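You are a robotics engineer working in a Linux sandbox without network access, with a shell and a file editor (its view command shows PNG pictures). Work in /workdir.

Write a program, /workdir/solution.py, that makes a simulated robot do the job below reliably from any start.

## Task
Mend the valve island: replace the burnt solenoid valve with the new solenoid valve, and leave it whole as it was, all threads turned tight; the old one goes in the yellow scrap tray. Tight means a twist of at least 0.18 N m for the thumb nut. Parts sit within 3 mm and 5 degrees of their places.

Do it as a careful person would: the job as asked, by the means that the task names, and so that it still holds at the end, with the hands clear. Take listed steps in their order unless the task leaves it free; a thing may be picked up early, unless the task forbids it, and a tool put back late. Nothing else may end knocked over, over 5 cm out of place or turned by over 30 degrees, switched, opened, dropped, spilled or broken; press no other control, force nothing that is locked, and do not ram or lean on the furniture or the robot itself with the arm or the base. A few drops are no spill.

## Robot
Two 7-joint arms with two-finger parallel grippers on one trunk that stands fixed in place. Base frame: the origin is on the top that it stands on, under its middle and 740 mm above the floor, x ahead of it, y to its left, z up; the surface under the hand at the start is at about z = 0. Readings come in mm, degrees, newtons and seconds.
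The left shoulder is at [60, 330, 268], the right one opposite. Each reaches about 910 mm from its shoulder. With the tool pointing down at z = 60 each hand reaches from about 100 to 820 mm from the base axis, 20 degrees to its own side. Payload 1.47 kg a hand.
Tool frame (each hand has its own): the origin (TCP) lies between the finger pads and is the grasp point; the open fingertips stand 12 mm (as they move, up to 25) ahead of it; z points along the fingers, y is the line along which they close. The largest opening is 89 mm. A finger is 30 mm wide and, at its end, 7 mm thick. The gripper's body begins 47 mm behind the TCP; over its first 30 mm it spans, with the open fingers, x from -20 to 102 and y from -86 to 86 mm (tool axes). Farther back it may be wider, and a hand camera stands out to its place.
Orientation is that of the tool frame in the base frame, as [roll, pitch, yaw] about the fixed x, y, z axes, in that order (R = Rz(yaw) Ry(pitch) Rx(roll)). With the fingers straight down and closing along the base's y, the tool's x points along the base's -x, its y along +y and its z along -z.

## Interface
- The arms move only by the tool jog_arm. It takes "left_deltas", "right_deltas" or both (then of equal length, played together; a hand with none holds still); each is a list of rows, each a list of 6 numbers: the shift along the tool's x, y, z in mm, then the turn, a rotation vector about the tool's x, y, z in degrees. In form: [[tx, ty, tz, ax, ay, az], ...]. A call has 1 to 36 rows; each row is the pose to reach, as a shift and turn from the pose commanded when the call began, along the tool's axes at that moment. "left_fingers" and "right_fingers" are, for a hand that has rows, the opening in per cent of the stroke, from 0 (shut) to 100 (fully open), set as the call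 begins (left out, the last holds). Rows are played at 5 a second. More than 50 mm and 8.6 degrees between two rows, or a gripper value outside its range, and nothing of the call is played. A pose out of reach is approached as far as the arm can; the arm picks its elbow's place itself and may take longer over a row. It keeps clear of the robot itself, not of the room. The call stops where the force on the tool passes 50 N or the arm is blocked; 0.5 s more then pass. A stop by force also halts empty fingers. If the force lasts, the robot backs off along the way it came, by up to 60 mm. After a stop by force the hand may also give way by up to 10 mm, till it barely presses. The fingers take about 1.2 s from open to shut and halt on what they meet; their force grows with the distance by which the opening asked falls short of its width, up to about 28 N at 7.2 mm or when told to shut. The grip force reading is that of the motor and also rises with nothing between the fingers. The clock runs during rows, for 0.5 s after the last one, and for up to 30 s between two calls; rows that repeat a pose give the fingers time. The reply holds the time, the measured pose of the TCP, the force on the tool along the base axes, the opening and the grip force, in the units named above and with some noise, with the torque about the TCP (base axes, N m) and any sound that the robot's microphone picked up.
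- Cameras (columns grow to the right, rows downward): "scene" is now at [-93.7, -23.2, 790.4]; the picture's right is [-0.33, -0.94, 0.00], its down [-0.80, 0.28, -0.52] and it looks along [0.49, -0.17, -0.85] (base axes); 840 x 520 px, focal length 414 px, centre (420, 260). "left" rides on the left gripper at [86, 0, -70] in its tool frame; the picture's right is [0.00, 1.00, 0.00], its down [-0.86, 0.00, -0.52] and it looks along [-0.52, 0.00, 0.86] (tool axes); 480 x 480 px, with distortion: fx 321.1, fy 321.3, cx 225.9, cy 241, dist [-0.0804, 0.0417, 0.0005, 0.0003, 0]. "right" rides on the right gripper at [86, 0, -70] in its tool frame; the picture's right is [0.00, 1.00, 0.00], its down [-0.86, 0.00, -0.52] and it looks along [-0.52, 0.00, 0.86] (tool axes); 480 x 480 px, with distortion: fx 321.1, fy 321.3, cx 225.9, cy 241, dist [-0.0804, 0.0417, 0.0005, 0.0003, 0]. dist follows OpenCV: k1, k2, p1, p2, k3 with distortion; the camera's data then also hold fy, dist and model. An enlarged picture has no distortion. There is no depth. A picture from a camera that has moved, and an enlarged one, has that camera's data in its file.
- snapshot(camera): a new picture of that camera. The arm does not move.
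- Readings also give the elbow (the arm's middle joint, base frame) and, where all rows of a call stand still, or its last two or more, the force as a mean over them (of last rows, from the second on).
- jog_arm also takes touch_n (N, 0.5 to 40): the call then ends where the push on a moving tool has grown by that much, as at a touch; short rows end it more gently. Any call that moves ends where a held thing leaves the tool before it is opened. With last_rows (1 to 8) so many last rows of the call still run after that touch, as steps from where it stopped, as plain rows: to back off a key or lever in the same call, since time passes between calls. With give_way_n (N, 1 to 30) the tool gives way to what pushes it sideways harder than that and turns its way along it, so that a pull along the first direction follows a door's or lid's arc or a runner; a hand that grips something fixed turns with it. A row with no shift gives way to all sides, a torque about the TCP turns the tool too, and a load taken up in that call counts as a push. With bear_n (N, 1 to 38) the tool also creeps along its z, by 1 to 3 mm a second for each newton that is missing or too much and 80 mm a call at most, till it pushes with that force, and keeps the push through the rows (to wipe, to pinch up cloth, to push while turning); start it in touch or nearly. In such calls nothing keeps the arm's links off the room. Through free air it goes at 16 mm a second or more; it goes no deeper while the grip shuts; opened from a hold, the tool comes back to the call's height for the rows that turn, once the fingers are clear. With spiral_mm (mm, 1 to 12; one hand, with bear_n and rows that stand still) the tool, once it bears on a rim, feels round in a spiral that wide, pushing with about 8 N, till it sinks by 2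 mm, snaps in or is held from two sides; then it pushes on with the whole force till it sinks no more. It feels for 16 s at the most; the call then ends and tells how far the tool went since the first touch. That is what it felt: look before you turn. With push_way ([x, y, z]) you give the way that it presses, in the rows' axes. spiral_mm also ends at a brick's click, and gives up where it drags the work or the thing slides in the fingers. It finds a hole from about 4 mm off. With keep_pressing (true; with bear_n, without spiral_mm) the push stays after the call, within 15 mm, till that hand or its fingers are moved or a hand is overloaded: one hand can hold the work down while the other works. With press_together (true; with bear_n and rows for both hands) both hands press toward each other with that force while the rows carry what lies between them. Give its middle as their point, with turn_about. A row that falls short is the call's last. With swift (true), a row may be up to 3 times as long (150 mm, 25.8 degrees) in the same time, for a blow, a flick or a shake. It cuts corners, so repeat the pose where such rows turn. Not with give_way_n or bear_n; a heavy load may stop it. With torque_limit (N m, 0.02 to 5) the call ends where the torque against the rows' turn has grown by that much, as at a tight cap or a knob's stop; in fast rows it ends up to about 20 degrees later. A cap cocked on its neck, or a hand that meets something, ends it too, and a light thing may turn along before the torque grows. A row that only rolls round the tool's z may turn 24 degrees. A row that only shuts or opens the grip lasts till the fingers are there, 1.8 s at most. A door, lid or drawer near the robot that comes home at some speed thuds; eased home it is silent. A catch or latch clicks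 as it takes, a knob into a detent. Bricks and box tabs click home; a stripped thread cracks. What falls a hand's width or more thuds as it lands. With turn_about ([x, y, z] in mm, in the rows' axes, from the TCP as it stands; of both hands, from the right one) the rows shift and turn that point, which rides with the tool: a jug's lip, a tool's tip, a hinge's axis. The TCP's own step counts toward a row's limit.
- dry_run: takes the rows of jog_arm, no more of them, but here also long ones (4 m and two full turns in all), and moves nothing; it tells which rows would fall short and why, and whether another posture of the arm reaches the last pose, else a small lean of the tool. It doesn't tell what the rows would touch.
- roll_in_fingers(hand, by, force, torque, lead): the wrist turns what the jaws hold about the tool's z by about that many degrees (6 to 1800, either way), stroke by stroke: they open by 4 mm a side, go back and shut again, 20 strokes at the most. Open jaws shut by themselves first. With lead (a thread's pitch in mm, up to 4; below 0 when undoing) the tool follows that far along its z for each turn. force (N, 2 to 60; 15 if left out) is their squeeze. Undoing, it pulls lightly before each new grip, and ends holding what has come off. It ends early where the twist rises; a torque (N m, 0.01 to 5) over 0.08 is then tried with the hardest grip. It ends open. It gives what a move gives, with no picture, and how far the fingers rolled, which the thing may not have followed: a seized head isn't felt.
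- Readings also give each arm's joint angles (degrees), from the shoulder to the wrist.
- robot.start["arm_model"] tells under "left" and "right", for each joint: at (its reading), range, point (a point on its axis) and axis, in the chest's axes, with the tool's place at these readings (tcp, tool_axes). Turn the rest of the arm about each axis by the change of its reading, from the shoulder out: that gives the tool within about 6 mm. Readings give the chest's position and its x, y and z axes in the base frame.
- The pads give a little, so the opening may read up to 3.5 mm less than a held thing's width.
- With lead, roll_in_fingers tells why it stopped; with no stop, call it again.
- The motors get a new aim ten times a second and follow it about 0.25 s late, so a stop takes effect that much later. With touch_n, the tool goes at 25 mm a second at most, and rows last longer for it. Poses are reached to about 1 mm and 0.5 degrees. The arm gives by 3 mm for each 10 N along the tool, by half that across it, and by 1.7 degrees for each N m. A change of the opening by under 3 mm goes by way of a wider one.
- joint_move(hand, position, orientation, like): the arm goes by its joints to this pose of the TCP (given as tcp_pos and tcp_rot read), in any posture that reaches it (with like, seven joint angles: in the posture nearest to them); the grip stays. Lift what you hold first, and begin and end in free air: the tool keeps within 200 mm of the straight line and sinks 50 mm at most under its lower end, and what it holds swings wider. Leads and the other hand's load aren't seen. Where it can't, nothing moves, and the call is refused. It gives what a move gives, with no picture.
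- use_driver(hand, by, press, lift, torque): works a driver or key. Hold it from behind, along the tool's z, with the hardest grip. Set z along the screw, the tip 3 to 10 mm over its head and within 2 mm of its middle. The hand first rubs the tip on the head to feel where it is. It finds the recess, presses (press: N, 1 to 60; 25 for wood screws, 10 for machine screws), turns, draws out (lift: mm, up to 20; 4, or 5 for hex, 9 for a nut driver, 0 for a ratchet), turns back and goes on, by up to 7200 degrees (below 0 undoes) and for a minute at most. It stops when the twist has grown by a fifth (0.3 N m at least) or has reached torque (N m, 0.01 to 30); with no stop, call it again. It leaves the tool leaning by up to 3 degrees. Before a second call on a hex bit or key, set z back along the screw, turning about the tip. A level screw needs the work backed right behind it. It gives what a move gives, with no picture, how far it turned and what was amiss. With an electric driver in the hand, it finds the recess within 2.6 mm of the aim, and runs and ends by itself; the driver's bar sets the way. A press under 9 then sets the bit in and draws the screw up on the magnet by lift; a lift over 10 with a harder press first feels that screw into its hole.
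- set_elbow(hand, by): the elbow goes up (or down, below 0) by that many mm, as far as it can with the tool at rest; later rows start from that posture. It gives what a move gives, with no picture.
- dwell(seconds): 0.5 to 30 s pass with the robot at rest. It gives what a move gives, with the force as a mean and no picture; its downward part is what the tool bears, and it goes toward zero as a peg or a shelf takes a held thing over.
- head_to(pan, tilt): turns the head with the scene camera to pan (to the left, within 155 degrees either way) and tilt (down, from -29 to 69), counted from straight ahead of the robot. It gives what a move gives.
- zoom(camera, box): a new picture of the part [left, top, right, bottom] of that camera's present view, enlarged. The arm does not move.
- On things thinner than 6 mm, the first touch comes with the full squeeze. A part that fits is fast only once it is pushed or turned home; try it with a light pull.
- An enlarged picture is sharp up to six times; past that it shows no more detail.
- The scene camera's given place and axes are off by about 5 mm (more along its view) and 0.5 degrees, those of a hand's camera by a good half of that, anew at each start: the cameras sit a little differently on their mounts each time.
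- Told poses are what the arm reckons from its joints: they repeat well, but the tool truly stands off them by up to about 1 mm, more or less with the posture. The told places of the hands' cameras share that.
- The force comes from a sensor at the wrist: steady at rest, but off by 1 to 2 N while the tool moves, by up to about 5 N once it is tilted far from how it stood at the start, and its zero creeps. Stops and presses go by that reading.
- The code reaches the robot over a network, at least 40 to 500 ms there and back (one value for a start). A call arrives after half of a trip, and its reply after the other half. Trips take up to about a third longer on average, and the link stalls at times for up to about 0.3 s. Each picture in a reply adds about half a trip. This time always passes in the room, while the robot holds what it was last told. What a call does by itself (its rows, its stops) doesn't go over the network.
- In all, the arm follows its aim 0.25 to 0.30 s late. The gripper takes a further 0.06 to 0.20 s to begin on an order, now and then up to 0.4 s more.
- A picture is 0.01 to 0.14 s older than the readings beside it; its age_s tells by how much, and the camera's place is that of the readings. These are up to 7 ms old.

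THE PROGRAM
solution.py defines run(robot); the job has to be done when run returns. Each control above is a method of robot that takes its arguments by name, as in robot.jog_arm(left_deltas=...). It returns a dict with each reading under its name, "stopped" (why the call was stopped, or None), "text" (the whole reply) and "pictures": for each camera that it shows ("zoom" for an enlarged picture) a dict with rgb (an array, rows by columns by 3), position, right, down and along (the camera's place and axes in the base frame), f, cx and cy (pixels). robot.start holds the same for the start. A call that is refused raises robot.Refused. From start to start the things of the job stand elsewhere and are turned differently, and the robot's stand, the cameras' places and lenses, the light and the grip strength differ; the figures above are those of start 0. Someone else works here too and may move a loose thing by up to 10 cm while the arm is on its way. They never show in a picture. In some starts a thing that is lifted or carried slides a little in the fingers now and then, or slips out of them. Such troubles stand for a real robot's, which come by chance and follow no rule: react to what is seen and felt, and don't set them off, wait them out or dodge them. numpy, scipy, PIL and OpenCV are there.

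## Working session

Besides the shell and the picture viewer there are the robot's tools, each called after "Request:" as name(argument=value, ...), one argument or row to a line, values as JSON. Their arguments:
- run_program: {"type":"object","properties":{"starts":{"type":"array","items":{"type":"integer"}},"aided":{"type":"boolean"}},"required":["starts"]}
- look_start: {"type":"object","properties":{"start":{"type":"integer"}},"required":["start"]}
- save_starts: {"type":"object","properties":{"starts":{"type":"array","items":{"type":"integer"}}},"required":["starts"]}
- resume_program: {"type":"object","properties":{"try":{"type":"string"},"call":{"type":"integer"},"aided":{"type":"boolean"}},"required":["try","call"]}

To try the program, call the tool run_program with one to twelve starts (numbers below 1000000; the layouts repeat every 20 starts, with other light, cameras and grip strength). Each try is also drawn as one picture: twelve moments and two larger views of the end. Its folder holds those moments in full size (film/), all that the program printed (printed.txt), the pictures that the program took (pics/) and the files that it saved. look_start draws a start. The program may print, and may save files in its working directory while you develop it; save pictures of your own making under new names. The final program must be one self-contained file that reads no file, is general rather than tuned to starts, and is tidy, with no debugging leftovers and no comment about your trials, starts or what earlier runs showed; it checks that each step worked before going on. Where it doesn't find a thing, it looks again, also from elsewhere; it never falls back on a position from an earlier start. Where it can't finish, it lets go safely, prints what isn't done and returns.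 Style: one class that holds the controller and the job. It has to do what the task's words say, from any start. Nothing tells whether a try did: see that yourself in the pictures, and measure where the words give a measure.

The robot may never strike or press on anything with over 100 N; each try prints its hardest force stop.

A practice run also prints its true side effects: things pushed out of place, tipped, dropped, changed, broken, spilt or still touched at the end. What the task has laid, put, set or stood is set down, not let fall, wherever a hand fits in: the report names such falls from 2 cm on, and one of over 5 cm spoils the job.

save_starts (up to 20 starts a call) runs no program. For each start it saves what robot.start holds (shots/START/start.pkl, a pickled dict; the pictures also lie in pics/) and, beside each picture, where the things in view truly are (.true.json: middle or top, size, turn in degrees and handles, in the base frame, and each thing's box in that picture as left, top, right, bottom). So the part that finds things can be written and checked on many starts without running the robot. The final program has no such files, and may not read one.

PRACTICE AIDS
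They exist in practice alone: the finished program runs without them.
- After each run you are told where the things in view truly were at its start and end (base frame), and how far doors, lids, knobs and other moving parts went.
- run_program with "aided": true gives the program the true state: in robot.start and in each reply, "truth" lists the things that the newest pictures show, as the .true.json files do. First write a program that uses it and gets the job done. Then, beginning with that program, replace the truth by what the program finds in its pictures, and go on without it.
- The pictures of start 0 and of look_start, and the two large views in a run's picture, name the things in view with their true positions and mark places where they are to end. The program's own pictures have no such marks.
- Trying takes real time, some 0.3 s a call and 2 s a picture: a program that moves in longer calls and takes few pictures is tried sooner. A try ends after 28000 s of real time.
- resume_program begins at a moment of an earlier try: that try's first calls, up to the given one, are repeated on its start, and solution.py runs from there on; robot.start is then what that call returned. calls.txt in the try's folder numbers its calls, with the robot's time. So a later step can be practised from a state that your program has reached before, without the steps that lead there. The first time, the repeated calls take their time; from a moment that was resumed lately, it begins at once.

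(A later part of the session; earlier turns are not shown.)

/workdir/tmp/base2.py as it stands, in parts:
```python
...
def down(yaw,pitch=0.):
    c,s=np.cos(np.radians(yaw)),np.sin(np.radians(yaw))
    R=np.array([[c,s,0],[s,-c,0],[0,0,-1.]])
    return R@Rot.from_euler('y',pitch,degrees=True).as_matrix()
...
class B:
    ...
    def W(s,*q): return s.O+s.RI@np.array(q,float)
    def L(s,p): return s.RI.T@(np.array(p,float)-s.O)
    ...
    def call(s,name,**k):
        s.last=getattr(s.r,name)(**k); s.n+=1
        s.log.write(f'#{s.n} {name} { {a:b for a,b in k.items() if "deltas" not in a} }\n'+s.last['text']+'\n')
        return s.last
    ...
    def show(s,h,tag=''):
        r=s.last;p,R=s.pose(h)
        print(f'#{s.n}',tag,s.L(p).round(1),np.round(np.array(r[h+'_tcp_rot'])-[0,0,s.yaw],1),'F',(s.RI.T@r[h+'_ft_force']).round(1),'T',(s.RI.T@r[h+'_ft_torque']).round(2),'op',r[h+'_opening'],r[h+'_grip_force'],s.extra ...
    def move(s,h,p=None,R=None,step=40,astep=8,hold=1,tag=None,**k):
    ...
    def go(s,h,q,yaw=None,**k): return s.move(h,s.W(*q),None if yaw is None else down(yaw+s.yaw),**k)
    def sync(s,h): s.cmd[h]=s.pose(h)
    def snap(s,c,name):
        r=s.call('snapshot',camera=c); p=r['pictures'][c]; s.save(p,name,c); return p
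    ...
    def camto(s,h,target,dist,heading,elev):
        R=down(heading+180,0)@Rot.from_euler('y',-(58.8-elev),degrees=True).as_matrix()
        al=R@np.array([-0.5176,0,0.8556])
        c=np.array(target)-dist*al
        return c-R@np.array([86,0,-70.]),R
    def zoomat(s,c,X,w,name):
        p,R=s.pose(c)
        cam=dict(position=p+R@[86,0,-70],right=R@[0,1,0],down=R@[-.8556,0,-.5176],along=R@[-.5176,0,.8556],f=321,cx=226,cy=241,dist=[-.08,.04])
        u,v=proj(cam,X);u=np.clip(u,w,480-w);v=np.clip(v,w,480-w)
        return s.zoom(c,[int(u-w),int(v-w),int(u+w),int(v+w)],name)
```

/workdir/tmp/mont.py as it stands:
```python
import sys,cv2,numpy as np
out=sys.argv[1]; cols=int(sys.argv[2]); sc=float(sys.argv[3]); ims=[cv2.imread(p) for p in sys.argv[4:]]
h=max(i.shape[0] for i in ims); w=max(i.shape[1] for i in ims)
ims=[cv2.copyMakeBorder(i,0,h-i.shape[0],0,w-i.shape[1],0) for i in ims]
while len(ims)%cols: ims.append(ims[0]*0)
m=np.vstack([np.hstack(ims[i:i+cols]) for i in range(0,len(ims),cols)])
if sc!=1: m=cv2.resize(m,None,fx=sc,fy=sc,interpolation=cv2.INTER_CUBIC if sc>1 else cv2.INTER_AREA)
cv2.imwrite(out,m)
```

Request:
run_program(
  starts=[0],
  aided=true,
)

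```text
start 0: the program crashed; ended at 18 s after 14 calls; force stops 0; side effects: none; picture: runs/005_start0/film.png
truly, at the start (base frame, mm): clamp bar middle [310.0, -143.0, 69.0], turned -45.0 degrees; solenoid valve middle [273.0, -89.0, 50.0], turned -45.0 degrees; solenoid valve middle [296.0, -112.0, 50.0], turned -45.0 degrees; solenoid valve middle [318.0, -134.0, 50.0], turned -45.0 degrees; new solenoid valve middle [271.0, 51.0, 25.0], turned -10.0 degrees; solenoid valve middle [363.0, -180.0, 50.0], turned -45.0 degrees; thumb nut middle [231.0, -64.0, 72.0], turned -45.0 degrees; thumb nut middle [389.0, -222.0, 72.0], turned -45.0 degrees; contact bridge middle [330.0, -122.0, 78.0], turned -45.0 degrees; burnt solenoid valve middle [341.0, -157.0, 50.0], turned -45.0 degrees; yellow scrap tray top [537.0, -340.0, 4.0], turned -45.0 degrees; leaflet middle [485.0, 79.0, 133.0], turned -44.0 degrees; scrap tray middle [537.0, -340.0, 15.0], turned -45.0 degrees; valve holder middle [134.0, 64.0, 8.0], turned -45.0 degrees
truly, at the end (base frame, mm): clamp bar middle [310.0, -143.0, 69.0], turned -45.0 degrees; solenoid valve middle [273.0, -89.0, 50.0], turned -45.0 degrees; solenoid valve middle [296.0, -112.0, 50.0], turned -45.0 degrees; solenoid valve middle [318.0, -134.0, 50.0], turned -45.0 degrees; new solenoid valve middle [271.0, 51.0, 25.0], turned -10.0 degrees; solenoid valve middle [363.0, -180.0, 50.0], turned -45.0 degrees; thumb nut middle [231.0, -64.0, 72.0], turned -45.0 degrees; thumb nut middle [389.0, -222.0, 72.0], turned -45.0 degrees; contact bridge middle [330.0, -122.0, 78.0], turned -45.0 degrees; burnt solenoid valve middle [341.0, -157.0, 50.0], turned -45.0 degrees; yellow scrap tray top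 [537.0, -340.0, 4.0], turned -45.0 degrees; valve holder middle [134.0, 64.0, 8.0], turned -45.0 degrees; leaflet middle [485.0, 79.0, 133.0], turned -44.0 degrees; scrap tray middle [537.0, -340.0, 15.0], turned -45.0 degrees
8   0.  193.7] F [ 0.2  0.2 -0.2] T [-0.04  0.02  0.  ] op 32.5 0.1 
#6 +.3 [ 75.   -8.1 238. ] [179.8   0.  193.7] F [ 0.1 -0.1 -0.1] T [0.01 0.01 0.  ] op 32.5 0.0 right hand out of reach, approached as far as the arm can: row 1 (row 1: the arm would meet the robot's body; short by 31.0 mm and 0.0 degrees)
#7 +.3 [ 75.   -8.1 238. ] [179.8   0.  193.7] F [ 0.1  0.  -0.2] T [ 0.01  0.01 -0.01] op 32.5 0.0 right hand out of reach, approached as far as the arm can: row 1 (row 1: the arm would meet the robot's body; short by 31.0 mm and 0.0 degrees)
#8 +.3 [ 75.   -8.1 238. ] [179.8   0.  193.7] F [ 0.1 -0.1  0. ] T [0.03 0.03 0.  ] op 32.5 0.0 right hand out of reach, approached as far as the arm can: row 1 (row 1: the arm would meet the robot's body; short by 31.0 mm and 0.0 degrees)
#9 dwell [ 75.   -8.1 238. ] [179.8   0.  193.7] F [ 0.1 -0.2  0. ] T [0.04 0.01 0.  ] op 32.5 0.1 
#10 dwell [ 75.   -8.1 238. ] [179.8   0.  193.7] F [-0.1 -0.1 -0.3] T [ 0.02 -0.02  0.  ] op 32.5 0.1 
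#11 pre [ 75.   -8.1 238. ] [179.8   0.  193.7] F [ 0.1 -0.1 -0.1] T [ 0.02  0.01 -0.01] op 32.5 0.1 right hand out of reach, approached as far as the arm can: row 1 (row 1: the arm would meet the robot's body; short by 35.0 mm and 0.0 degrees)
#12 down [ 75.   -8.1 238. ] [179.8   0.  193.7] F [-0.2 -0.4  0. ] T [ 0.04 -0.03  0.  ] op 32.5 0.0 right hand out of reach, approached as far as the arm can: row 1 (row 1: the arm would meet the robot's body; short by 39.0 mm and 0.0 degrees)
#13 grip [ 75.   -8.1 237.9] [179.8   0.  193.7] F [ 0.1  0.1 -0.3] T [-0.02  0.01  0.  ] op 0.0 19.7 
Traceback (most recent call last):
  File "solution.py", line 75, in run
    b.snap(h,'br_grip'); b.zoomat('left',b.W(0,30,90),90,'br_grip_side')
    ~~~~~~^^^^^^^^^^^^^
  File "solution.py", line 47, in snap
    r=s.call('snapshot',camera=c); p=r['pictures'][c]; s.save(p,name,c); return p
                                                       ~~~~~~^^^^^^^^^^
  File "solution.py", line 52, in save
    if c!='scene': p['tool']=s.pose(c)
                             ~~~~~~^^^
  File "solution.py", line 20, in pose
    def pose(s,h): return np.array(s.last[h+'_tcp_pos'],float),rpy(s.last[h+'_tcp_rot'])
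                                   ~~~~~~^^^^^^^^^^^^^^
KeyError: 'right_tcp_pos'
```

```bash
cd /workdir/runs/005_start0; head -3 printed.txt | cut -c1-400; grep -E "joint angles" log.txt | head -6; python3 ../../tmp/mont.py ../../tmp/a.png 1 1 film/11*.png
```

```text
#1 L [-201.9   71.5  210.3] [-179.8   28.8  160. ] F [ 0.1 -0.1  0.2] T [0.03 0.04 0.02] op 88.7 0.0 
#2 above [ 75.   -7.8 237.1] [-180.     0.3  193.6] F [ 0.1 -0.1 -0.3] T [0.02 0.02 0.  ] op 32.5 0.1 right hand out of reach, approached as far as the arm can: row 6 (row 6: the arm would meet the robot's body; short by 15.0 mm and 2.0 degrees)
#3 still [ 75.   -8.1 238. ] [179.8   0.  193.7] F [ 0.1 -0.1 -0.2] T [0.01 0.03 0.  ] op 32.5 0.1 
left_joint angles: [70.3, -53.8, -13.9, 171.3, -14.9, 33.5, -175.6]
right_joint angles: [-61.2, -31.8, 39.8, 122.2, 19.8, 83.8, 151.6]
left_joint angles: [70.3, -53.7, -13.9, 171.2, -14.8, 33.6, -175.6]
right_joint angles: [-73.7, -89.4, 51.9, 135.5, 60.5, 114.9, 175.3]
left_joint angles: [70.3, -53.7, -13.9, 171.2, -14.8, 33.6, -175.6]
right_joint angles: [-73.8, -89.1, 51.9, 135.4, 60.4, 115.0, 175.1]
```

View /workdir/runs/005_start0/film.png

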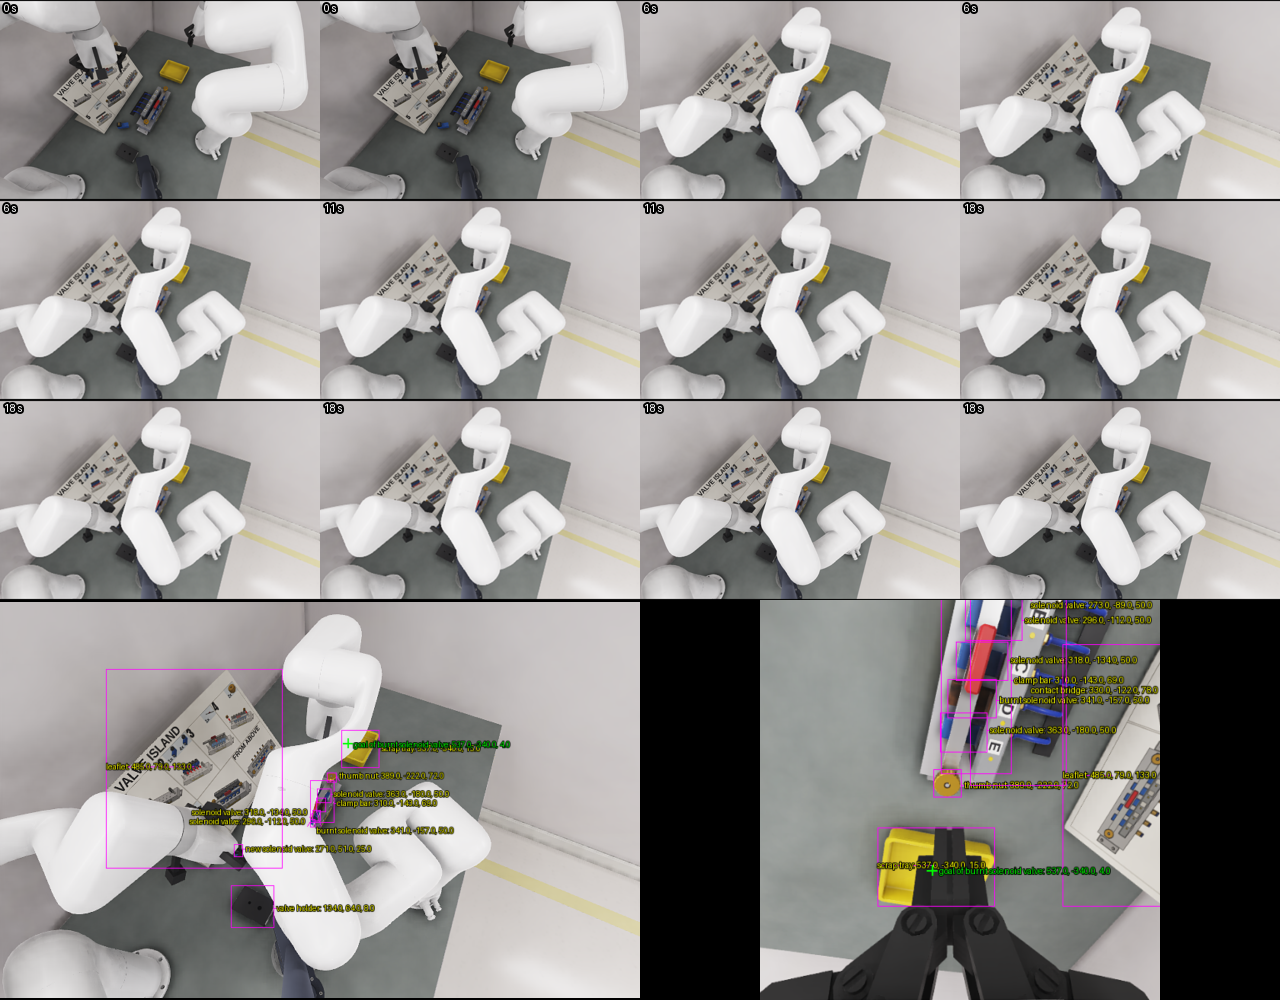

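```bash
cd /workdir
cat > tmp/tbl.py <<'E'
import pickle,json,numpy as np
def bp(s,px):
    p=pickle.load(open(f'shots/{s}/start.pkl','rb'))['pictures']['scene']
    bar=[t for t in json.load(open(f'shots/{s}/pics/000_scene.true.json'))['things'] if t['name']=='clamp bar'][0]
    a=np.radians(bar['yaw']);R=np.array([[np.cos(a),np.sin(a)],[-np.sin(a),np.cos(a)]])
    for u,v in px:
        d=p['along']+p['right']*(u-p['cx'])/p['f']+p['down']*(v-p['cy'])/p['f']
        X=p['position']-d*p['position'][2]/d[2]
        print(s,(R@(X[:2]-bar['centre'][:2])).round())
bp(0,[(387,77),(658,162),(572,518),(75,432)])
bp(2,[(423,121),(640,210),(531,518)])
bp(4,[(452,64),(724,170)])
bp(7,[(116,307),(676,326),(122,518)])
E
python3 tmp/tbl.py
cat >> tmp/base2.py <<'E'
def fk(m,q):
    R=np.eye(3);t=np.zeros(3);pts=[];axs=[]
    for p,a,q0,qq in zip(m['point'],m['axis'],m['at'],q):
        p=np.array(p);a=np.array(a)/np.linalg.norm(a)
        pts.append(R@p+t);axs.append(R@a)
        Ri=Rot.from_rotvec(a*np.radians(qq-q0)).as_matrix()
        t=t+R@(p-Ri@p);R=R@Ri
    return R@np.array(m['tcp'])+t,R@np.array(m['tool_axes']).T,np.array(pts),np.array(axs)
def ik(m,p,R):
    p=p-[0,0,268]; b=np.array(m['point'][0]); sg=np.sign(m['axis'][0][2])
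    az=np.degrees(np.arctan2(*(p-200*R[:,2]-b)[1::-1])); hd=np.degrees(np.arctan2(R[1,0],R[0,0]))
    q=np.array([sg*az,-20,0,130,0,70,-sg*((hd-az+180)%360-180)])
    for i in range(60):
        t,Q,P,A=fk(m,q); e=np.r_[(p-t)/200,Rot.from_matrix(R@Q.T).as_rotvec()]
        J=np.vstack([np.cross(A,t-P).T/200,A.T]);J[:,2]=0
        d=J.T@np.linalg.solve(J@J.T+1e-4*np.eye(6),e); q=q+np.degrees(d*min(1,.3/np.abs(d).max()))
        if np.abs(e).max()<1e-4:break
    return q
def jm(s,h,p,R):
    q=ik(s.r.start['arm_model'][h],np.array(p,float),R)
    s.call('joint_move',hand=h,position=list(map(float,p)),orientation=list(Rot.from_matrix(R).as_euler('xyz',degrees=True)),like=list(q))
    s.sync(h); s.show(h,'jm'); print(q.round(),s.last[h+'_joint angles'])
B.jm=jm
E
python3 - <<'E'
import re
s=open('/workdir/tmp/base2.py').read()
s=s.replace("s.last=getattr(s.r,name)(**k); s.n+=1","s.last={**s.last,**getattr(s.r,name)(**k)}; s.n+=1")
open('/workdir/tmp/base2.py','w').write(s)
E
cat tmp/base2.py > solution.py; cat >> solution.py <<'E'
def run(robot):
    b=B(robot); h='right'
    p,R=b.camto('left',b.W(-60,20,80),330,-45-20,30)
    b.move('left',p,R,tag='L')
    b.jm(h,b.W(0,30,250),down(-45+180))
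    b.go(h,(0,30,200),180,f=36,tag='above')
    for i in range(3): b.move(h,tag='still')
    for i in range(3): b.go(h,(0,30+0.3*(i+1),200),tag='+.3')
    for i in range(1): b.call('dwell',seconds=.5);b.show(h,'dwell')
    b.go(h,(0,30,125),tag='pre')
    b.go(h,(0,30,106.5),touch_n=4,tag='down')
    b.move(h,f=0,hold=5,tag='grip')
    b.snap(h,'br_grip'); b.zoomat('left',b.W(0,30,90),90,'br_grip_side')
    for z in (108,110,112,114,117,120,125): b.go(h,(0,30,z),hold=2,tag='pull')
    b.go(h,(0,30,150),tag='up')
    b.snap(h,'br_up'); b.zoomat('left',b.W(-60,30,100),90,'br_up_side'); b.zoomat('left',b.W(-88,30,90),40,'br_up_side2')
    b.go(h,(0,-90,150),tag='out')
    b.go(h,(0,-90,52),tag='low')
    b.go(h,(0,-90,36),step=1,touch_n=2,tag='set')
    b.move(h,f=45,hold=5,tag='open')
    b.go(h,(0,-90,150),tag='out')
    b.snap(h,'br_down')
    print([t for t in b.last['truth'] if 'bridge' in t['name']])
E
```

```text
0 [621. 388.]
0 [ 611. -423.]
0 [-268. -425.]
0 [-524.  409.]
2 [635. 404.]
2 [ 622. -416.]
2 [-286. -421.]
4 [638. 395.]
4 [ 639. -415.]
7 [-638.  393.]
7 [ 621. -410.]
7 [-636. -141.]
```

Request:
run_program(
  starts=[0],
  aided=true,
)

```text
start 0: the program ran to its end; ended at 47 s after 32 calls; force stops 0; side effects: none; picture: runs/006_start0/film.png
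truly, at the start (base frame, mm): clamp bar middle [310.0, -143.0, 69.0], turned -45.0 degrees; solenoid valve middle [273.0, -89.0, 50.0], turned -45.0 degrees; solenoid valve middle [296.0, -112.0, 50.0], turned -45.0 degrees; solenoid valve middle [318.0, -134.0, 50.0], turned -45.0 degrees; new solenoid valve middle [271.0, 51.0, 25.0], turned -10.0 degrees; solenoid valve middle [363.0, -180.0, 50.0], turned -45.0 degrees; thumb nut middle [231.0, -64.0, 72.0], turned -45.0 degrees; thumb nut middle [389.0, -222.0, 72.0], turned -45.0 degrees; contact bridge middle [330.0, -122.0, 78.0], turned -45.0 degrees; burnt solenoid valve middle [341.0, -157.0, 50.0], turned -45.0 degrees; yellow scrap tray top [537.0, -340.0, 4.0], turned -45.0 degrees; leaflet middle [485.0, 79.0, 133.0], turned -44.0 degrees; scrap tray middle [537.0, -340.0, 15.0], turned -45.0 degrees; valve holder middle [134.0, 64.0, 8.0], turned -45.0 degrees
truly, at the end (base frame, mm): clamp bar middle [310.0, -143.0, 69.0], turned -45.0 degrees; solenoid valve middle [273.0, -89.0, 50.0], turned -45.0 degrees; solenoid valve middle [296.0, -112.0, 50.0], turned -45.0 degrees; solenoid valve middle [318.0, -134.0, 50.0], turned -45.0 degrees; new solenoid valve middle [271.0, 51.0, 25.0], turned -10.0 degrees; solenoid valve middle [363.0, -180.0, 50.0], turned -45.0 degrees; thumb nut middle [231.0, -64.0, 72.0], turned -45.0 degrees; thumb nut middle [389.0, -222.0, 72.0], turned -45.0 degrees; contact bridge middle [246.0, -205.0, 14.0], turned -46.0 degrees; burnt solenoid valve middle [341.0, -157.0, 50.0], turned -45.0 degrees; yellow scrap tray top [537.0, -340.0, 4.0], turned -45.0 degrees; valve holder middle [134.0, 64.0, 8.0], turned -45.0 degrees; leaflet middle [485.0, 79.0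, 133.0], turned -44.0 degrees; scrap tray middle [537.0, -340.0, 15.0], turned -45.0 degrees
29.8 200.2] [-180.    -0.3  179.6] F [ 0.1  0.  -0.2] T [-0.01  0.01 -0.01] op 32.5 0.0 
#7 +.3 [ -0.2  30.8 200.3] [-180.    -0.3  179.6] F [-0.1  0.1 -0.2] T [-0.01 -0.01 -0.01] op 32.5 0.1 
#8 +.3 [ -0.1  30.8 200.3] [-180.    -0.3  179.6] F [ 0.2 -0.1 -0.3] T [ 0.01  0.04 -0.01] op 32.5 0.0 
#9 +.3 [ -0.1  30.8 200.3] [-180.    -0.3  179.6] F [ 0.1 -0.1 -0.2] T [ 0.01  0.01 -0.01] op 32.5 0.1 
#10 dwell [ -0.1  30.8 200.3] [-180.    -0.3  179.6] F [ 0.  -0.1 -0.2] T [ 0.01 -0.01 -0.01] op 32.5 0.0 
#11 pre [ -0.1  30.2 124.9] [-180.    -0.3  179.6] F [0.2 0.1 0.2] T [-0.01  0.01 -0.01] op 32.5 0.2 
#12 down [ -0.1  30.2 106.3] [-180.    -0.3  179.6] F [ 0.1 -0.1 -0.1] T [0.   0.   0.01] op 32.5 0.1 
#13 grip [ -0.4  29.3 106.3] [-179.8   -0.3  179.9] F [ 0.1 -2.5 -0.4] T [-0.05 -0.49  0.07] op 20.0 27.9 
#16 pull [ -0.4  29.3 106.4] [-179.8   -0.2  179.9] F [ 1.5 -2.1 -3.3] T [-0.03 -0.07  0.3 ] op 20.0 27.6 
#17 pull [ -0.4  29.3 106.7] [-179.7   -0.3  180. ] F [-0.7 -2.4 -9.2] T [-0.1   0.04  0.17] op 20.0 28.1 
#18 pull [ -0.3  29.4 108.5] [-179.8   -0.2  180. ] F [  1.2  -2.5 -10.8] T [-0.08 -0.04  0.2 ] op 20.0 28.0 
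#19 pull [ -0.1  29.7 114. ] [-179.6   -0.3  179.9] F [-0.2 -6.6 -1.8] T [-0.33  0.04  0.17] op 20.0 27.6 heard: pop
#20 pull [ -0.5  30.6 117.3] [179.9  -0.3 179.6] F [ 0.1 -0.3 -0.8] T [0.04 0.02 0.  ] op 20.0 28.0 
#21 pull [ -0.6  30.3 119.9] [-180.    -0.3  179.6] F [ 0.1 -0.1 -0.9] T [-0.01  0.02  0.  ] op 20.0 27.8 
#22 pull [ -0.6  30.5 125.4] [-180.    -0.3  179.6] F [ 0.5 -0.2 -0.7] T [0.02 0.05 0.  ] op 20.0 27.9 
#23 up [ -0.6  30.  150.5] [-180.    -0.3  179.6] F [ 0.3 -0.1 -0.6] T [ 0.01  0.02 -0.01] op 20.0 27.7 
#27 out [ -0.6 -89.7 150.2] [-180.    -0.2  179.6] F [ 0.2  0.2 -0.5] T [-0.02  0.01  0.  ] op 20.0 27.3 
#28 low [ -0.4 -90.3  52.4] [-180.    -0.3  179.6] F [ 0.1 -0.6 -1.1] T [0.08 0.01 0.01] op 20.0 28.1 
#29 set [ -0.4 -88.9  42.1] [-180.    -0.2  179.6] F [ 0.1 -0.1  0.2] T [ 0.03 -0.03  0.01] op 20.0 27.7 stopped in row 12 (right hand): the force on the tool changed by as much as was asked; the commanded pose now lies on the row's line, as far along as the tool got
#30 open [ -0.4 -88.9  42.1] [-180.    -0.2  179.6] F [ 0.1 -0.1  0. ] T [0.02 0.01 0.  ] op 40.0 0.1 
#31 out [ -0.9 -91.1 150.6] [179.9  -0.1 179.6] F [0.1 0.  0. ] T [-0.    0.01 -0.01] op 40.0 0.1 
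[{'name': 'contact bridge', 'centre': [246.0, -205.0, 14.0], 'size': [192.0, 20.0, 28.0], 'yaw': -46.0, 'tilt': 0, 'foot_top_z': [0.0, 28.0]}]
```

```bash
cd /workdir/runs/006_start0; head -8 printed.txt | cut -c1-200; python3 ../../tmp/mont.py ../../tmp/a.png 3 1 br_grip.png br_grip_side.png br_up.png br_up_side.png br_up_side2.png br_down.png
```

```text
#1 L [-225.6   80.1  225.6] [-179.6   28.9  160.2] F [ 0.2 -0.1  0.1] T [0.02 0.05 0.01] op 88.7 0.0 
#2 jm [ -0.   30.  249.7] [-179.9    0.1  180.2] F [ 0.3 -0.1  0.1] T [0.02 0.02 0.  ] op 88.7 0.1 
[ 38. -26.   0. 138.   0.  68. -97.] [35.9, -25.8, 1.5, 138.0, 0.5, 67.8, -98.1]
#3 above [  0.4  29.8 200.2] [-180.    -0.3  179.6] F [ 0.1 -0.1 -0.2] T [ 0.02  0.02 -0.01] op 32.5 0.1 
#4 still [  0.4  29.8 200.2] [-180.    -0.3  179.6] F [ 0.   0.  -0.3] T [ 0.    0.   -0.01] op 32.5 0.0 
#5 still [  0.4  29.9 200.2] [-180.    -0.3  179.6] F [ 0.4 -0.4  0.1] T [ 0.06  0.04 -0.01] op 32.5 0.1 
#6 still [  0.4  29.8 200.2] [-180.    -0.3  179.6] F [ 0.1  0.  -0.2] T [-0.01  0.01 -0.01] op 32.5 0.0 
#7 +.3 [ -0.2  30.8 200.3] [-180.    -0.3  179.6] F [-0.1  0.1 -0.2] T [-0.01 -0.01 -0.01] op 32.5 0.1 
```

View /workdir/tmp/a.png

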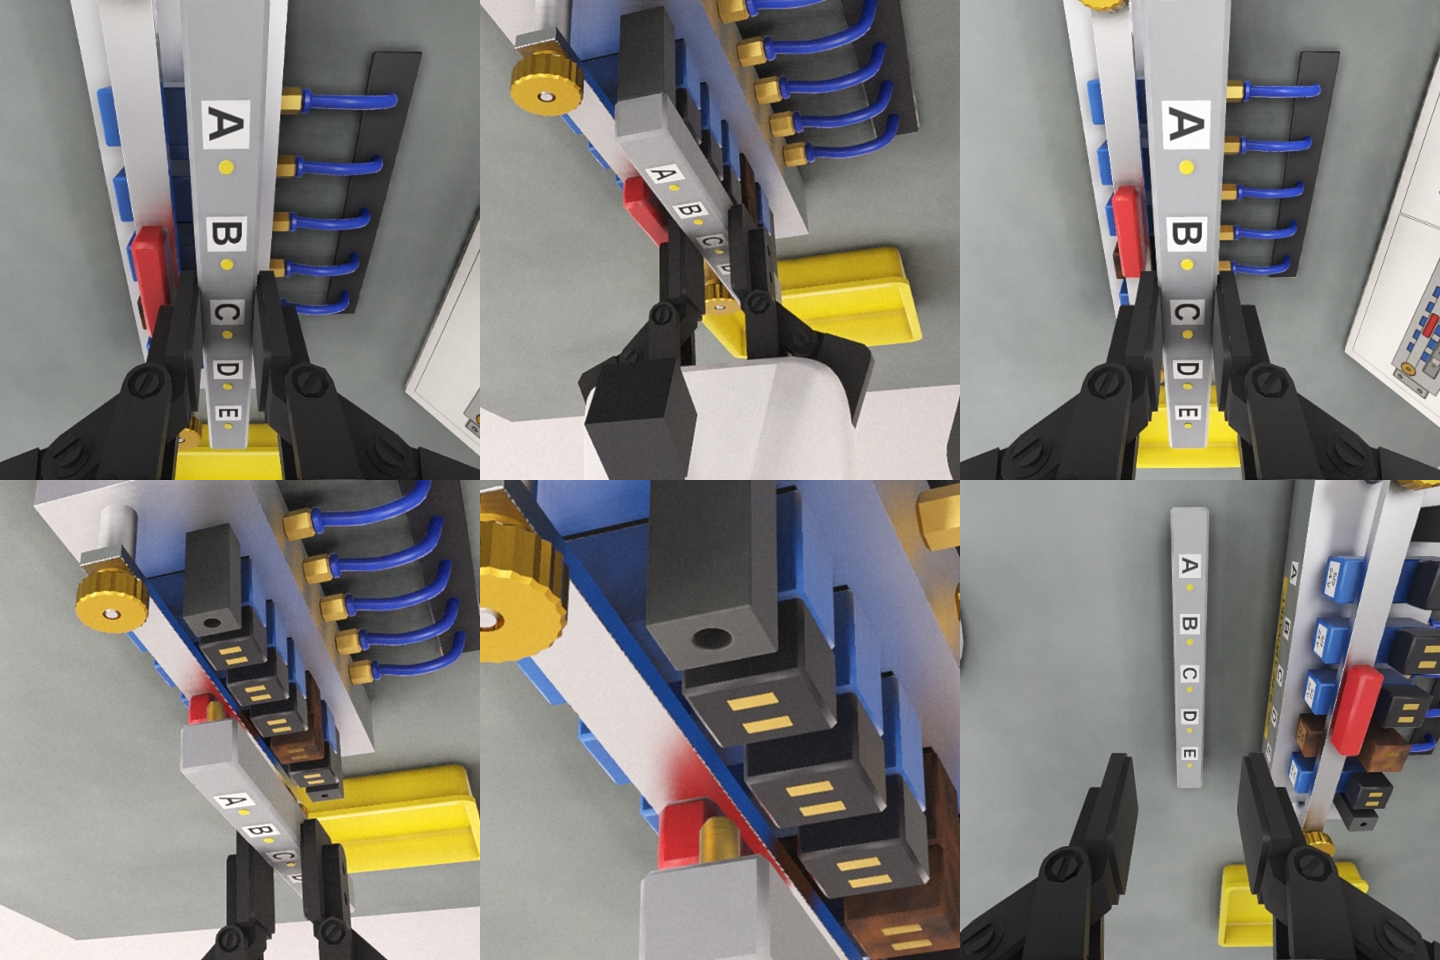

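```bash
cd /workdir
cat tmp/base2.py > solution.py; cat >> solution.py <<'E'
def run(robot):
    b=B(robot); h='right'
    def tr(n): print([ (b.L(t['centre']).round(1).tolist(),t['yaw'],t['tilt']) for t in b.last['truth'] if n in t['name']])
    b.go(h,(112,0,160),90,f=42,tag='above')
    b.snap(h,'nut_above')
    b.go(h,(112,0,97),touch_n=4,tag='down')
    b.snap(h,'nut_down')
    b.move(h,f=0,hold=5,tag='grip')
    b.zoomat(h,b.W(112,0,79),45,'nut_grip'); tr('nut')
    for a in (92,94,96,98,102,106,120): b.go(h,(112,0,97),a,hold=2,tag='turn')
    b.snap(h,'x');tr('nut')
    for k in range(2):
        b.go(h,(112,0,97),200 if k==0 else 200,astep=20,hold=2,tag='turn')
        b.snap(h,'x');tr('nut')
        b.move(h,f=36,hold=3,tag='open')
        b.go(h,(112,0,97),90,astep=20,hold=0)
        b.go(h,(112,0,97),-20,astep=20,hold=2,tag='back')
        b.move(h,f=0,hold=4,tag='grip')
        b.go(h,(112,0,97),90,astep=20,hold=2,tag='turn')
    b.zoomat(h,b.W(112,0,79),45,'nut_2'); tr('nut')
E
```

```text
(no output)
```

Request:
resume_program(
  try="006_start0",
  call=31,
  aided=true,
)

```text
start 0: the program ran to its end; ended at 95 s after 29 calls; force stops 0; side effects: vi nut1 is still touched; picture: runs/007_start0/film.png
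truly, at the start (base frame, mm): clamp bar middle [310.0, -143.0, 69.0], turned -45.0 degrees; solenoid valve middle [273.0, -89.0, 50.0], turned -45.0 degrees; solenoid valve middle [296.0, -112.0, 50.0], turned -45.0 degrees; solenoid valve middle [318.0, -134.0, 50.0], turned -45.0 degrees; new solenoid valve middle [271.0, 51.0, 25.0], turned -10.0 degrees; solenoid valve middle [363.0, -180.0, 50.0], turned -45.0 degrees; thumb nut middle [231.0, -64.0, 72.0], turned -45.0 degrees; thumb nut middle [389.0, -222.0, 72.0], turned -45.0 degrees; contact bridge middle [330.0, -122.0, 78.0], turned -45.0 degrees; burnt solenoid valve middle [341.0, -157.0, 50.0], turned -45.0 degrees; yellow scrap tray top [537.0, -340.0, 4.0], turned -45.0 degrees; leaflet middle [485.0, 79.0, 133.0], turned -44.0 degrees; scrap tray middle [537.0, -340.0, 15.0], turned -45.0 degrees; valve holder middle [134.0, 64.0, 8.0], turned -45.0 degrees
truly, at the end (base frame, mm): clamp bar middle [310.0, -143.0, 69.0], turned -45.0 degrees; solenoid valve middle [273.0, -89.0, 50.0], turned -45.0 degrees; solenoid valve middle [296.0, -112.0, 50.0], turned -45.0 degrees; solenoid valve middle [318.0, -134.0, 50.0], turned -45.0 degrees; new solenoid valve middle [271.0, 51.0, 25.0], turned -10.0 degrees; solenoid valve middle [363.0, -180.0, 50.0], turned -45.0 degrees; thumb nut middle [231.0, -64.0, 72.0], turned -45.0 degrees; thumb nut middle [389.0, -222.0, 73.0], turned 35.0 degrees; contact bridge middle [246.0, -205.0, 14.0], turned -46.0 degrees; burnt solenoid valve middle [341.0, -157.0, 50.0], turned -45.0 degrees; yellow scrap tray top [537.0, -340.0, 4.0], turned -45.0 degrees; scrap tray middle [537.0, -340.0, 15.0], turned -45.0 degrees; valve holder middle [134.0,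 64.0, 8.0], turned -45.0 degrees; leaflet middle [485.0, 79.0, 133.0], turned -44.0 degrees
#1 above [112.4   1.2 159.6] [-179.8    0.1   90.2] F [0.1 0.1 0.1] T [ 0.    0.   -0.01] op 37.1 0.1 
#3 down [111.7   0.   96.8] [-179.8    0.1   90.3] F [ 0.3  0.  -0.3] T [-0.    0.03  0.  ] op 37.1 0.0 
#5 grip [111.7   0.1  96.9] [-179.8    0.1   90.3] F [-0.   0.1  0.1] T [ 0.01 -0.03  0.  ] op 26.1 28.0 
[([-111.4, 0.2, 72.0], -45.0, 0), ([112.1, 0.2, 72.0], -45.0, 0)]
#7 turn [111.7   0.1  96.9] [-179.9    0.1   92. ] F [-2.4 -1.   1. ] T [ 0.04 -0.01 -0.04] op 26.1 27.6 
#8 turn [111.7   0.1  96.9] [180.    0.2  94.2] F [-2.8 -0.8  1.2] T [ 0.04 -0.04 -0.03] op 26.1 28.0 
#9 turn [111.6   0.1  96.9] [-180.     0.3   96. ] F [-2.8 -0.6  1. ] T [ 0.04 -0.01 -0.02] op 26.1 27.7 
#10 turn [111.7   0.1  96.9] [-180.     0.1   98.2] F [-0.6 -0.4  0.5] T [ 0.08  0.02 -0.02] op 26.1 27.6 
#11 turn [111.7   0.1  96.9] [180.    0.1 102.2] F [-0.4 -0.4  0.1] T [ 0.04 -0.05 -0.02] op 26.1 27.6 
#12 turn [111.7   0.1  96.9] [-180.     0.1  106.2] F [ 0.3 -0.3  0. ] T [0.03 0.01 0.  ] op 26.1 27.9 
#13 turn [111.7   0.1  97. ] [180.    0.1 120.3] F [0.4 0.  0.2] T [-0.01  0.04  0.01] op 26.1 27.7 
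[([-111.4, 0.2, 72.0], -45.0, 0), ([112.1, 0.2, 72.0], -15.0, 0)]
#15 turn [111.8   0.4  97.2] [180.    0.1 200.2] F [-0.1  0.4  0.2] T [-0.01 -0.    0.03] op 26.1 28.1 
[([-111.4, 0.2, 72.0], -45.0, 0), ([112.1, 0.2, 72.0], 65.0, 0)]
#17 open [111.9   0.3  97.2] [180.    0.1 200.2] F [ 0.1  0.1 -0.4] T [-0.03  0.01  0.  ] op 31.9 0.0 
#19 back [111.9   0.1  97. ] [-179.9    0.1  -19.8] F [-0.1 -0.1 -0.1] T [ 0.01 -0.02  0.  ] op 31.9 0.0 
#20 grip [111.9   0.1  97. ] [-179.9    0.1  -19.7] F [ 0.1 -0.4 -0.2] T [0.01 0.02 0.01] op 25.5 27.7 
#21 turn [111.7   0.6  97.3] [-179.8    0.1   90.4] F [-1.3 -0.9  2.8] T [ 0.   -0.01 -0.03] op 25.5 28.0 
#22 turn [111.3   0.1  97.6] [-179.8   -0.2  200.5] F [-2.8 -2.1  3.5] T [0.02 0.05 0.01] op 25.5 27.8 
[([-111.4, 0.2, 72.0], -45.0, 0), ([112.1, 0.2, 73.0], -75.0, 0)]
#24 open [111.3   0.1  97.5] [-179.8   -0.2  200.7] F [ 0.1 -0.3 -0.1] T [0.06 0.01 0.  ] op 31.9 0.2 
#26 back [111.7   0.4  96.9] [180.    0.  -19.9] F [ 0.4 -0.2 -0.2] T [0.03 0.04 0.  ] op 31.9 0.1 
#27 grip [111.6   0.3  96.9] [-180.     0.   -19.8] F [-0.2 -0.5 -0.1] T [ 0.06 -0.03  0.01] op 25.5 28.2 
#28 turn [111.5   0.5  97.2] [-180.     0.1   90.3] F [-1.1 -1.   2.7] T [ 0.   -0.01 -0.03] op 25.5 28.0 
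[([-111.4, 0.2, 72.0], -45.0, 0), ([112.1, 0.2, 73.0], 35.0, 0)]
```

```bash
cd /workdir; cat tmp/base2.py > solution.py; cat >> solution.py <<'E'
def run(robot):
    b=B(robot); h='right'
    def tr(n): print([ (b.L(t['centre']).round(1).tolist(),t['yaw'],t['tilt']) for t in b.last['truth'] if n in t['name']])
    for k in range(5):
        t0=b.last['clock']
        b.call('roll_in_fingers',hand=h,by=-1080,lead=-1,force=20); b.sync(h); b.show(h,'roll'); print(b.last['clock']-t0,b.last[h+'_joint angles'])
        b.zoomat(h,b.W(112,0,79),70,f'nut_r{k}'); tr('nut')
        if b.last[h+'_grip_force']>5: break
E
```

```text
(no output)
```

Request:
resume_program(
  try="007_start0",
  call=59,
  aided=true,
)

```text
start 0: the program ran to its end; ended at 305 s after 6 calls; force stops 0; side effects: vi nut1 is still touched; picture: runs/008_start0/film.png
truly, at the start (base frame, mm): clamp bar middle [310.0, -143.0, 69.0], turned -45.0 degrees; solenoid valve middle [273.0, -89.0, 50.0], turned -45.0 degrees; solenoid valve middle [296.0, -112.0, 50.0], turned -45.0 degrees; solenoid valve middle [318.0, -134.0, 50.0], turned -45.0 degrees; new solenoid valve middle [271.0, 51.0, 25.0], turned -10.0 degrees; solenoid valve middle [363.0, -180.0, 50.0], turned -45.0 degrees; thumb nut middle [231.0, -64.0, 72.0], turned -45.0 degrees; thumb nut middle [389.0, -222.0, 72.0], turned -45.0 degrees; contact bridge middle [330.0, -122.0, 78.0], turned -45.0 degrees; burnt solenoid valve middle [341.0, -157.0, 50.0], turned -45.0 degrees; yellow scrap tray top [537.0, -340.0, 4.0], turned -45.0 degrees; leaflet middle [485.0, 79.0, 133.0], turned -44.0 degrees; scrap tray middle [537.0, -340.0, 15.0], turned -45.0 degrees; valve holder middle [134.0,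 64.0, 8.0], turned -45.0 degrees
truly, at the end (base frame, mm): clamp bar middle [310.0, -143.0, 69.0], turned -45.0 degrees; solenoid valve middle [273.0, -89.0, 50.0], turned -45.0 degrees; solenoid valve middle [296.0, -112.0, 50.0], turned -45.0 degrees; solenoid valve middle [318.0, -134.0, 50.0], turned -45.0 degrees; new solenoid valve middle [271.0, 51.0, 25.0], turned -10.0 degrees; solenoid valve middle [363.0, -180.0, 50.0], turned -45.0 degrees; thumb nut middle [231.0, -64.0, 72.0], turned -45.0 degrees; thumb nut middle [389.0, -223.0, 84.0], turned 60.0 degrees; contact bridge middle [246.0, -205.0, 14.0], turned -46.0 degrees; burnt solenoid valve middle [341.0, -157.0, 50.0], turned -45.0 degrees; scrap tray middle [537.0, -340.0, 15.0], turned -45.0 degrees; valve holder middle [134.0, 64.0, 8.0], turned -45.0 degrees; leaflet middle [485.0, 79.0, 133.0], turned -44.0 degrees
#1 roll [111.6   0.3 100.3] [-179.5   -0.6  220.3] F [ 0.4  0.1 -0.4] T [ 0.01  0.04 -0.01] op 39.1 0.1 fingers rolled: -850.0 | strokes: 6
64.49999999999999 [25.9, -10.7, -7.7, 151.6, -2.5, 39.8, -155.1]
[([-111.4, 0.2, 72.0], -45.0, 0), ([112.1, 0.2, 75.0], 163.0, 0)]
#3 roll [111.7   0.6 102.6] [-179.2   -0.4  220.6] F [-0.4  0.2  0.1] T [-0.04 -0.05  0.  ] op 38.3 0.1 fingers rolled: -900.0 | strokes: 6
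75.9 [25.8, -10.9, -7.4, 151.5, -3.1, 40.1, -154.7]
[([-111.4, 0.2, 72.0], -45.0, 0), ([112.1, 0.2, 78.0], -28.0, 0)]
#5 roll [111.7   0.3 108.7] [179.4  -0.1 -29.4] F [-0.1 -0.  -0.7] T [ 0.   -0.03 -0.02] op 26.1 28.1 fingers rolled: -342.0 | strokes: 7 | stopped: it has come off its thread and is still held
69.50000000000003 [-0.1, -12.5, 18.8, 151.2, 5.9, 41.4, 88.2]
[([-111.4, 0.2, 72.0], -45.0, 0), ([112.8, -0.5, 84.0], 60.0, 0)]
```

```bash
cd /workdir
cat tmp/base2.py > solution.py; cat >> solution.py <<'E'
def run(robot):
    b=B(robot); h='right'
    def tr(n): print([ (b.L(t['centre']).round(1).tolist(),t['yaw'],t['tilt']) for t in b.last['truth'] if n in t['name']])
    b.go(h,(112,0,130),tag='up')
    b.go(h,(112,0,130),0,tag='up')
    b.zoomat(h,b.W(112,0,95),70,'n_up')
    b.go(h,(130,-90,130),90)
    b.go(h,(130,-90,42))
    b.go(h,(130,-90,28),step=1,touch_n=2,tag='set')
    b.move(h,f=42,hold=4)
    b.go(h,(130,-90,130),90)
    b.zoomat(h,b.W(130,-90,15),60,'n_tab'); tr('nut')
    b.go(h,(-112,0,130),120)
    b.go(h,(-112,0,97),120,touch_n=4,tag='down')
    z=97
    def turn(a0,a1,z0,z1,**k):
        p0,R0=b.cmd[h]; n=int(np.ceil(abs(a1-a0)/8.4))
        rows=[[0,0,-(z1-z0)*min(1,(i+1)/n),0,0,-(a1-a0)*min(1,(i+1)/n)] for i in range(n)]
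        r=b.call('jog_arm',right_deltas=rows,**k); b.cmd[h]=(p0+[0,0,z1-z0],down(b.yaw+a1))
    def roll(a0,a1,**k):
        p0,R0=b.cmd[h]; n=int(np.ceil(abs(a1-a0)/23.5))
        rows=[[0,0,0,0,0,-(a1-a0)*min(1,(i+1)/n)] for i in range(n)]
        r=b.call('jog_arm',right_deltas=rows,**k); b.cmd[h]=(p0,down(b.yaw+a1))
    roll(120,-30); b.show(h,'back'); print(b.last[h+'_joint angles'])
    for k in range(10):
        t0=b.last['clock']
        b.move(h,f=0,hold=0)
        b.go(h,(-112,0,z+1.2),hold=1); b.show(h,'pull')
        roll(-30,250); b.show(h,'turned'); z+=280/360
        b.snap(h,'x');tr('nut')
        b.go(h,(-112,0,z+2),hold=2); b.show(h,'test')
        if b.last[h+'_ft_force'][2]>-2.5: break
        b.go(h,(-112,0,z),hold=0)
        b.move(h,f=36,hold=0)
        roll(250,-30)
    print(b.last['clock']-t0,b.last[h+'_joint angles'])
E
```

```text
(no output)
```

Request:
resume_program(
  try="008_start0",
  call=66,
  aided=true,
)

```text
refused: call: 1 to 65 in that try
```

```bash
cd /workdir; tail -3 runs/008_start0/calls.txt; ls runs
```

```text
63 235.4 s zoom
64 304.6 s roll_in_fingers
65 304.8 s zoom
002_start0
003_start0
004_start0
005_start0
006_start0
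007_start0
008_start0
```

Request:
resume_program(
  try="008_start0",
  call=64,
  aided=true,
)

```text
start 0: the program ran to its end; ended at 335 s after 17 calls; force stops 0; side effects: vi nut0 is still touched; picture: runs/009_start0/film.png
truly, at the start (base frame, mm): clamp bar middle [310.0, -143.0, 69.0], turned -45.0 degrees; solenoid valve middle [273.0, -89.0, 50.0], turned -45.0 degrees; solenoid valve middle [296.0, -112.0, 50.0], turned -45.0 degrees; solenoid valve middle [318.0, -134.0, 50.0], turned -45.0 degrees; new solenoid valve middle [271.0, 51.0, 25.0], turned -10.0 degrees; solenoid valve middle [363.0, -180.0, 50.0], turned -45.0 degrees; thumb nut middle [231.0, -64.0, 72.0], turned -45.0 degrees; thumb nut middle [389.0, -222.0, 72.0], turned -45.0 degrees; contact bridge middle [330.0, -122.0, 78.0], turned -45.0 degrees; burnt solenoid valve middle [341.0, -157.0, 50.0], turned -45.0 degrees; yellow scrap tray top [537.0, -340.0, 4.0], turned -45.0 degrees; leaflet middle [485.0, 79.0, 133.0], turned -44.0 degrees; scrap tray middle [537.0, -340.0, 15.0], turned -45.0 degrees; valve holder middle [134.0, 64.0, 8.0], turned -45.0 degrees
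truly, at the end (base frame, mm): clamp bar middle [310.0, -143.0, 69.0], turned -45.0 degrees; solenoid valve middle [273.0, -89.0, 50.0], turned -45.0 degrees; solenoid valve middle [296.0, -112.0, 50.0], turned -45.0 degrees; solenoid valve middle [318.0, -134.0, 50.0], turned -45.0 degrees; new solenoid valve middle [271.0, 51.0, 25.0], turned -10.0 degrees; solenoid valve middle [363.0, -180.0, 50.0], turned -45.0 degrees; thumb nut middle [231.0, -64.0, 72.0], turned -132.0 degrees; thumb nut middle [338.0, -299.0, 8.0], turned 180.0 degrees; contact bridge middle [246.0, -205.0, 14.0], turned -46.0 degrees; burnt solenoid valve middle [341.0, -157.0, 50.0], turned -45.0 degrees; valve holder middle [134.0, 64.0, 8.0], turned -45.0 degrees; leaflet middle [485.0, 79.0, 133.0], turned -44.0 degrees; scrap tray middle [537.0, -340.0, 15.0], turned -45.0 degrees
#1 up [111.8   0.5 130.3] [179.4  -0.2 -29.3] F [-0.1 -0.1 -0.7] T [ 0.01 -0.01 -0.01] op 26.1 27.7 
#2 up [112.1   0.4 130. ] [179.9   0.1   0. ] F [ 0.  -0.1 -0.9] T [ 0.04 -0.01  0.  ] op 26.1 28.0 
#6 set [130.3 -90.   32.5] [179.9  -0.1  90. ] F [-0.3 -0.  -0.1] T [ 0.01 -0.04 -0.01] op 26.1 27.4 stopped in row 12 (right hand): the force on the tool changed by as much as was asked; the commanded pose now lies on the row's line, as far along as the tool got
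[([-111.4, 0.2, 72.0], -45.0, 0), ([130.5, -90.3, 8.0], 180.0, 0)]
#11 down [-111.9   -0.4   98.2] [-179.9    0.1  119.9] F [-0.4 -0.4  0.5] T [-0.01 -0.07  0.  ] op 36.8 0.1 stopped in row 2 (right hand): the force on the tool changed by as much as was asked; the commanded pose now lies on the row's line, as far along as the tool got
#12 back [-111.7    0.4   98.1] [179.9   0.1 -30.3] F [-0.1  0.2  0. ] T [-0.04 -0.02  0.  ] op 36.8 0.0 
[17.2, -22.0, 42.6, 157.3, 22.7, 41.5, 115.6]
#14 pull [-111.9   -0.1   97.8] [179.8   0.1 -30.1] F [-1.1 -1.6 -0.1] T [-0.04 -0.01  0.01] op 25.2 27.9 
#15 turned [-112.2   -0.1   99. ] [-179.9   -0.1 -110. ] F [-2.8 -2.7  3. ] T [-0.01 -0.07 -0.01] op 24.1 27.7 
[([-111.4, 0.2, 72.0], -132.0, 0), ([130.5, -90.3, 8.0], 180.0, 0)]
#17 test [-112.2   -0.1   99. ] [-179.9   -0.2 -109.9] F [-3.7 -0.2 -2.2] T [ 0.01  0.01 -0.01] op 24.1 28.0 
7.600000000000023 [60.1, -16.8, -2.9, 157.9, -1.3, 39.1, -146.7]
```

```bash
cd /workdir; tail -1 runs/009_start0/calls.txt; cd runs/009_start0; python3 ../../tmp/mont.py ../../tmp/a.png 3 1 ../007_start0/nut_grip.png n_up.png n_tab.png
```

```text
81 334.6 s jog_arm
```

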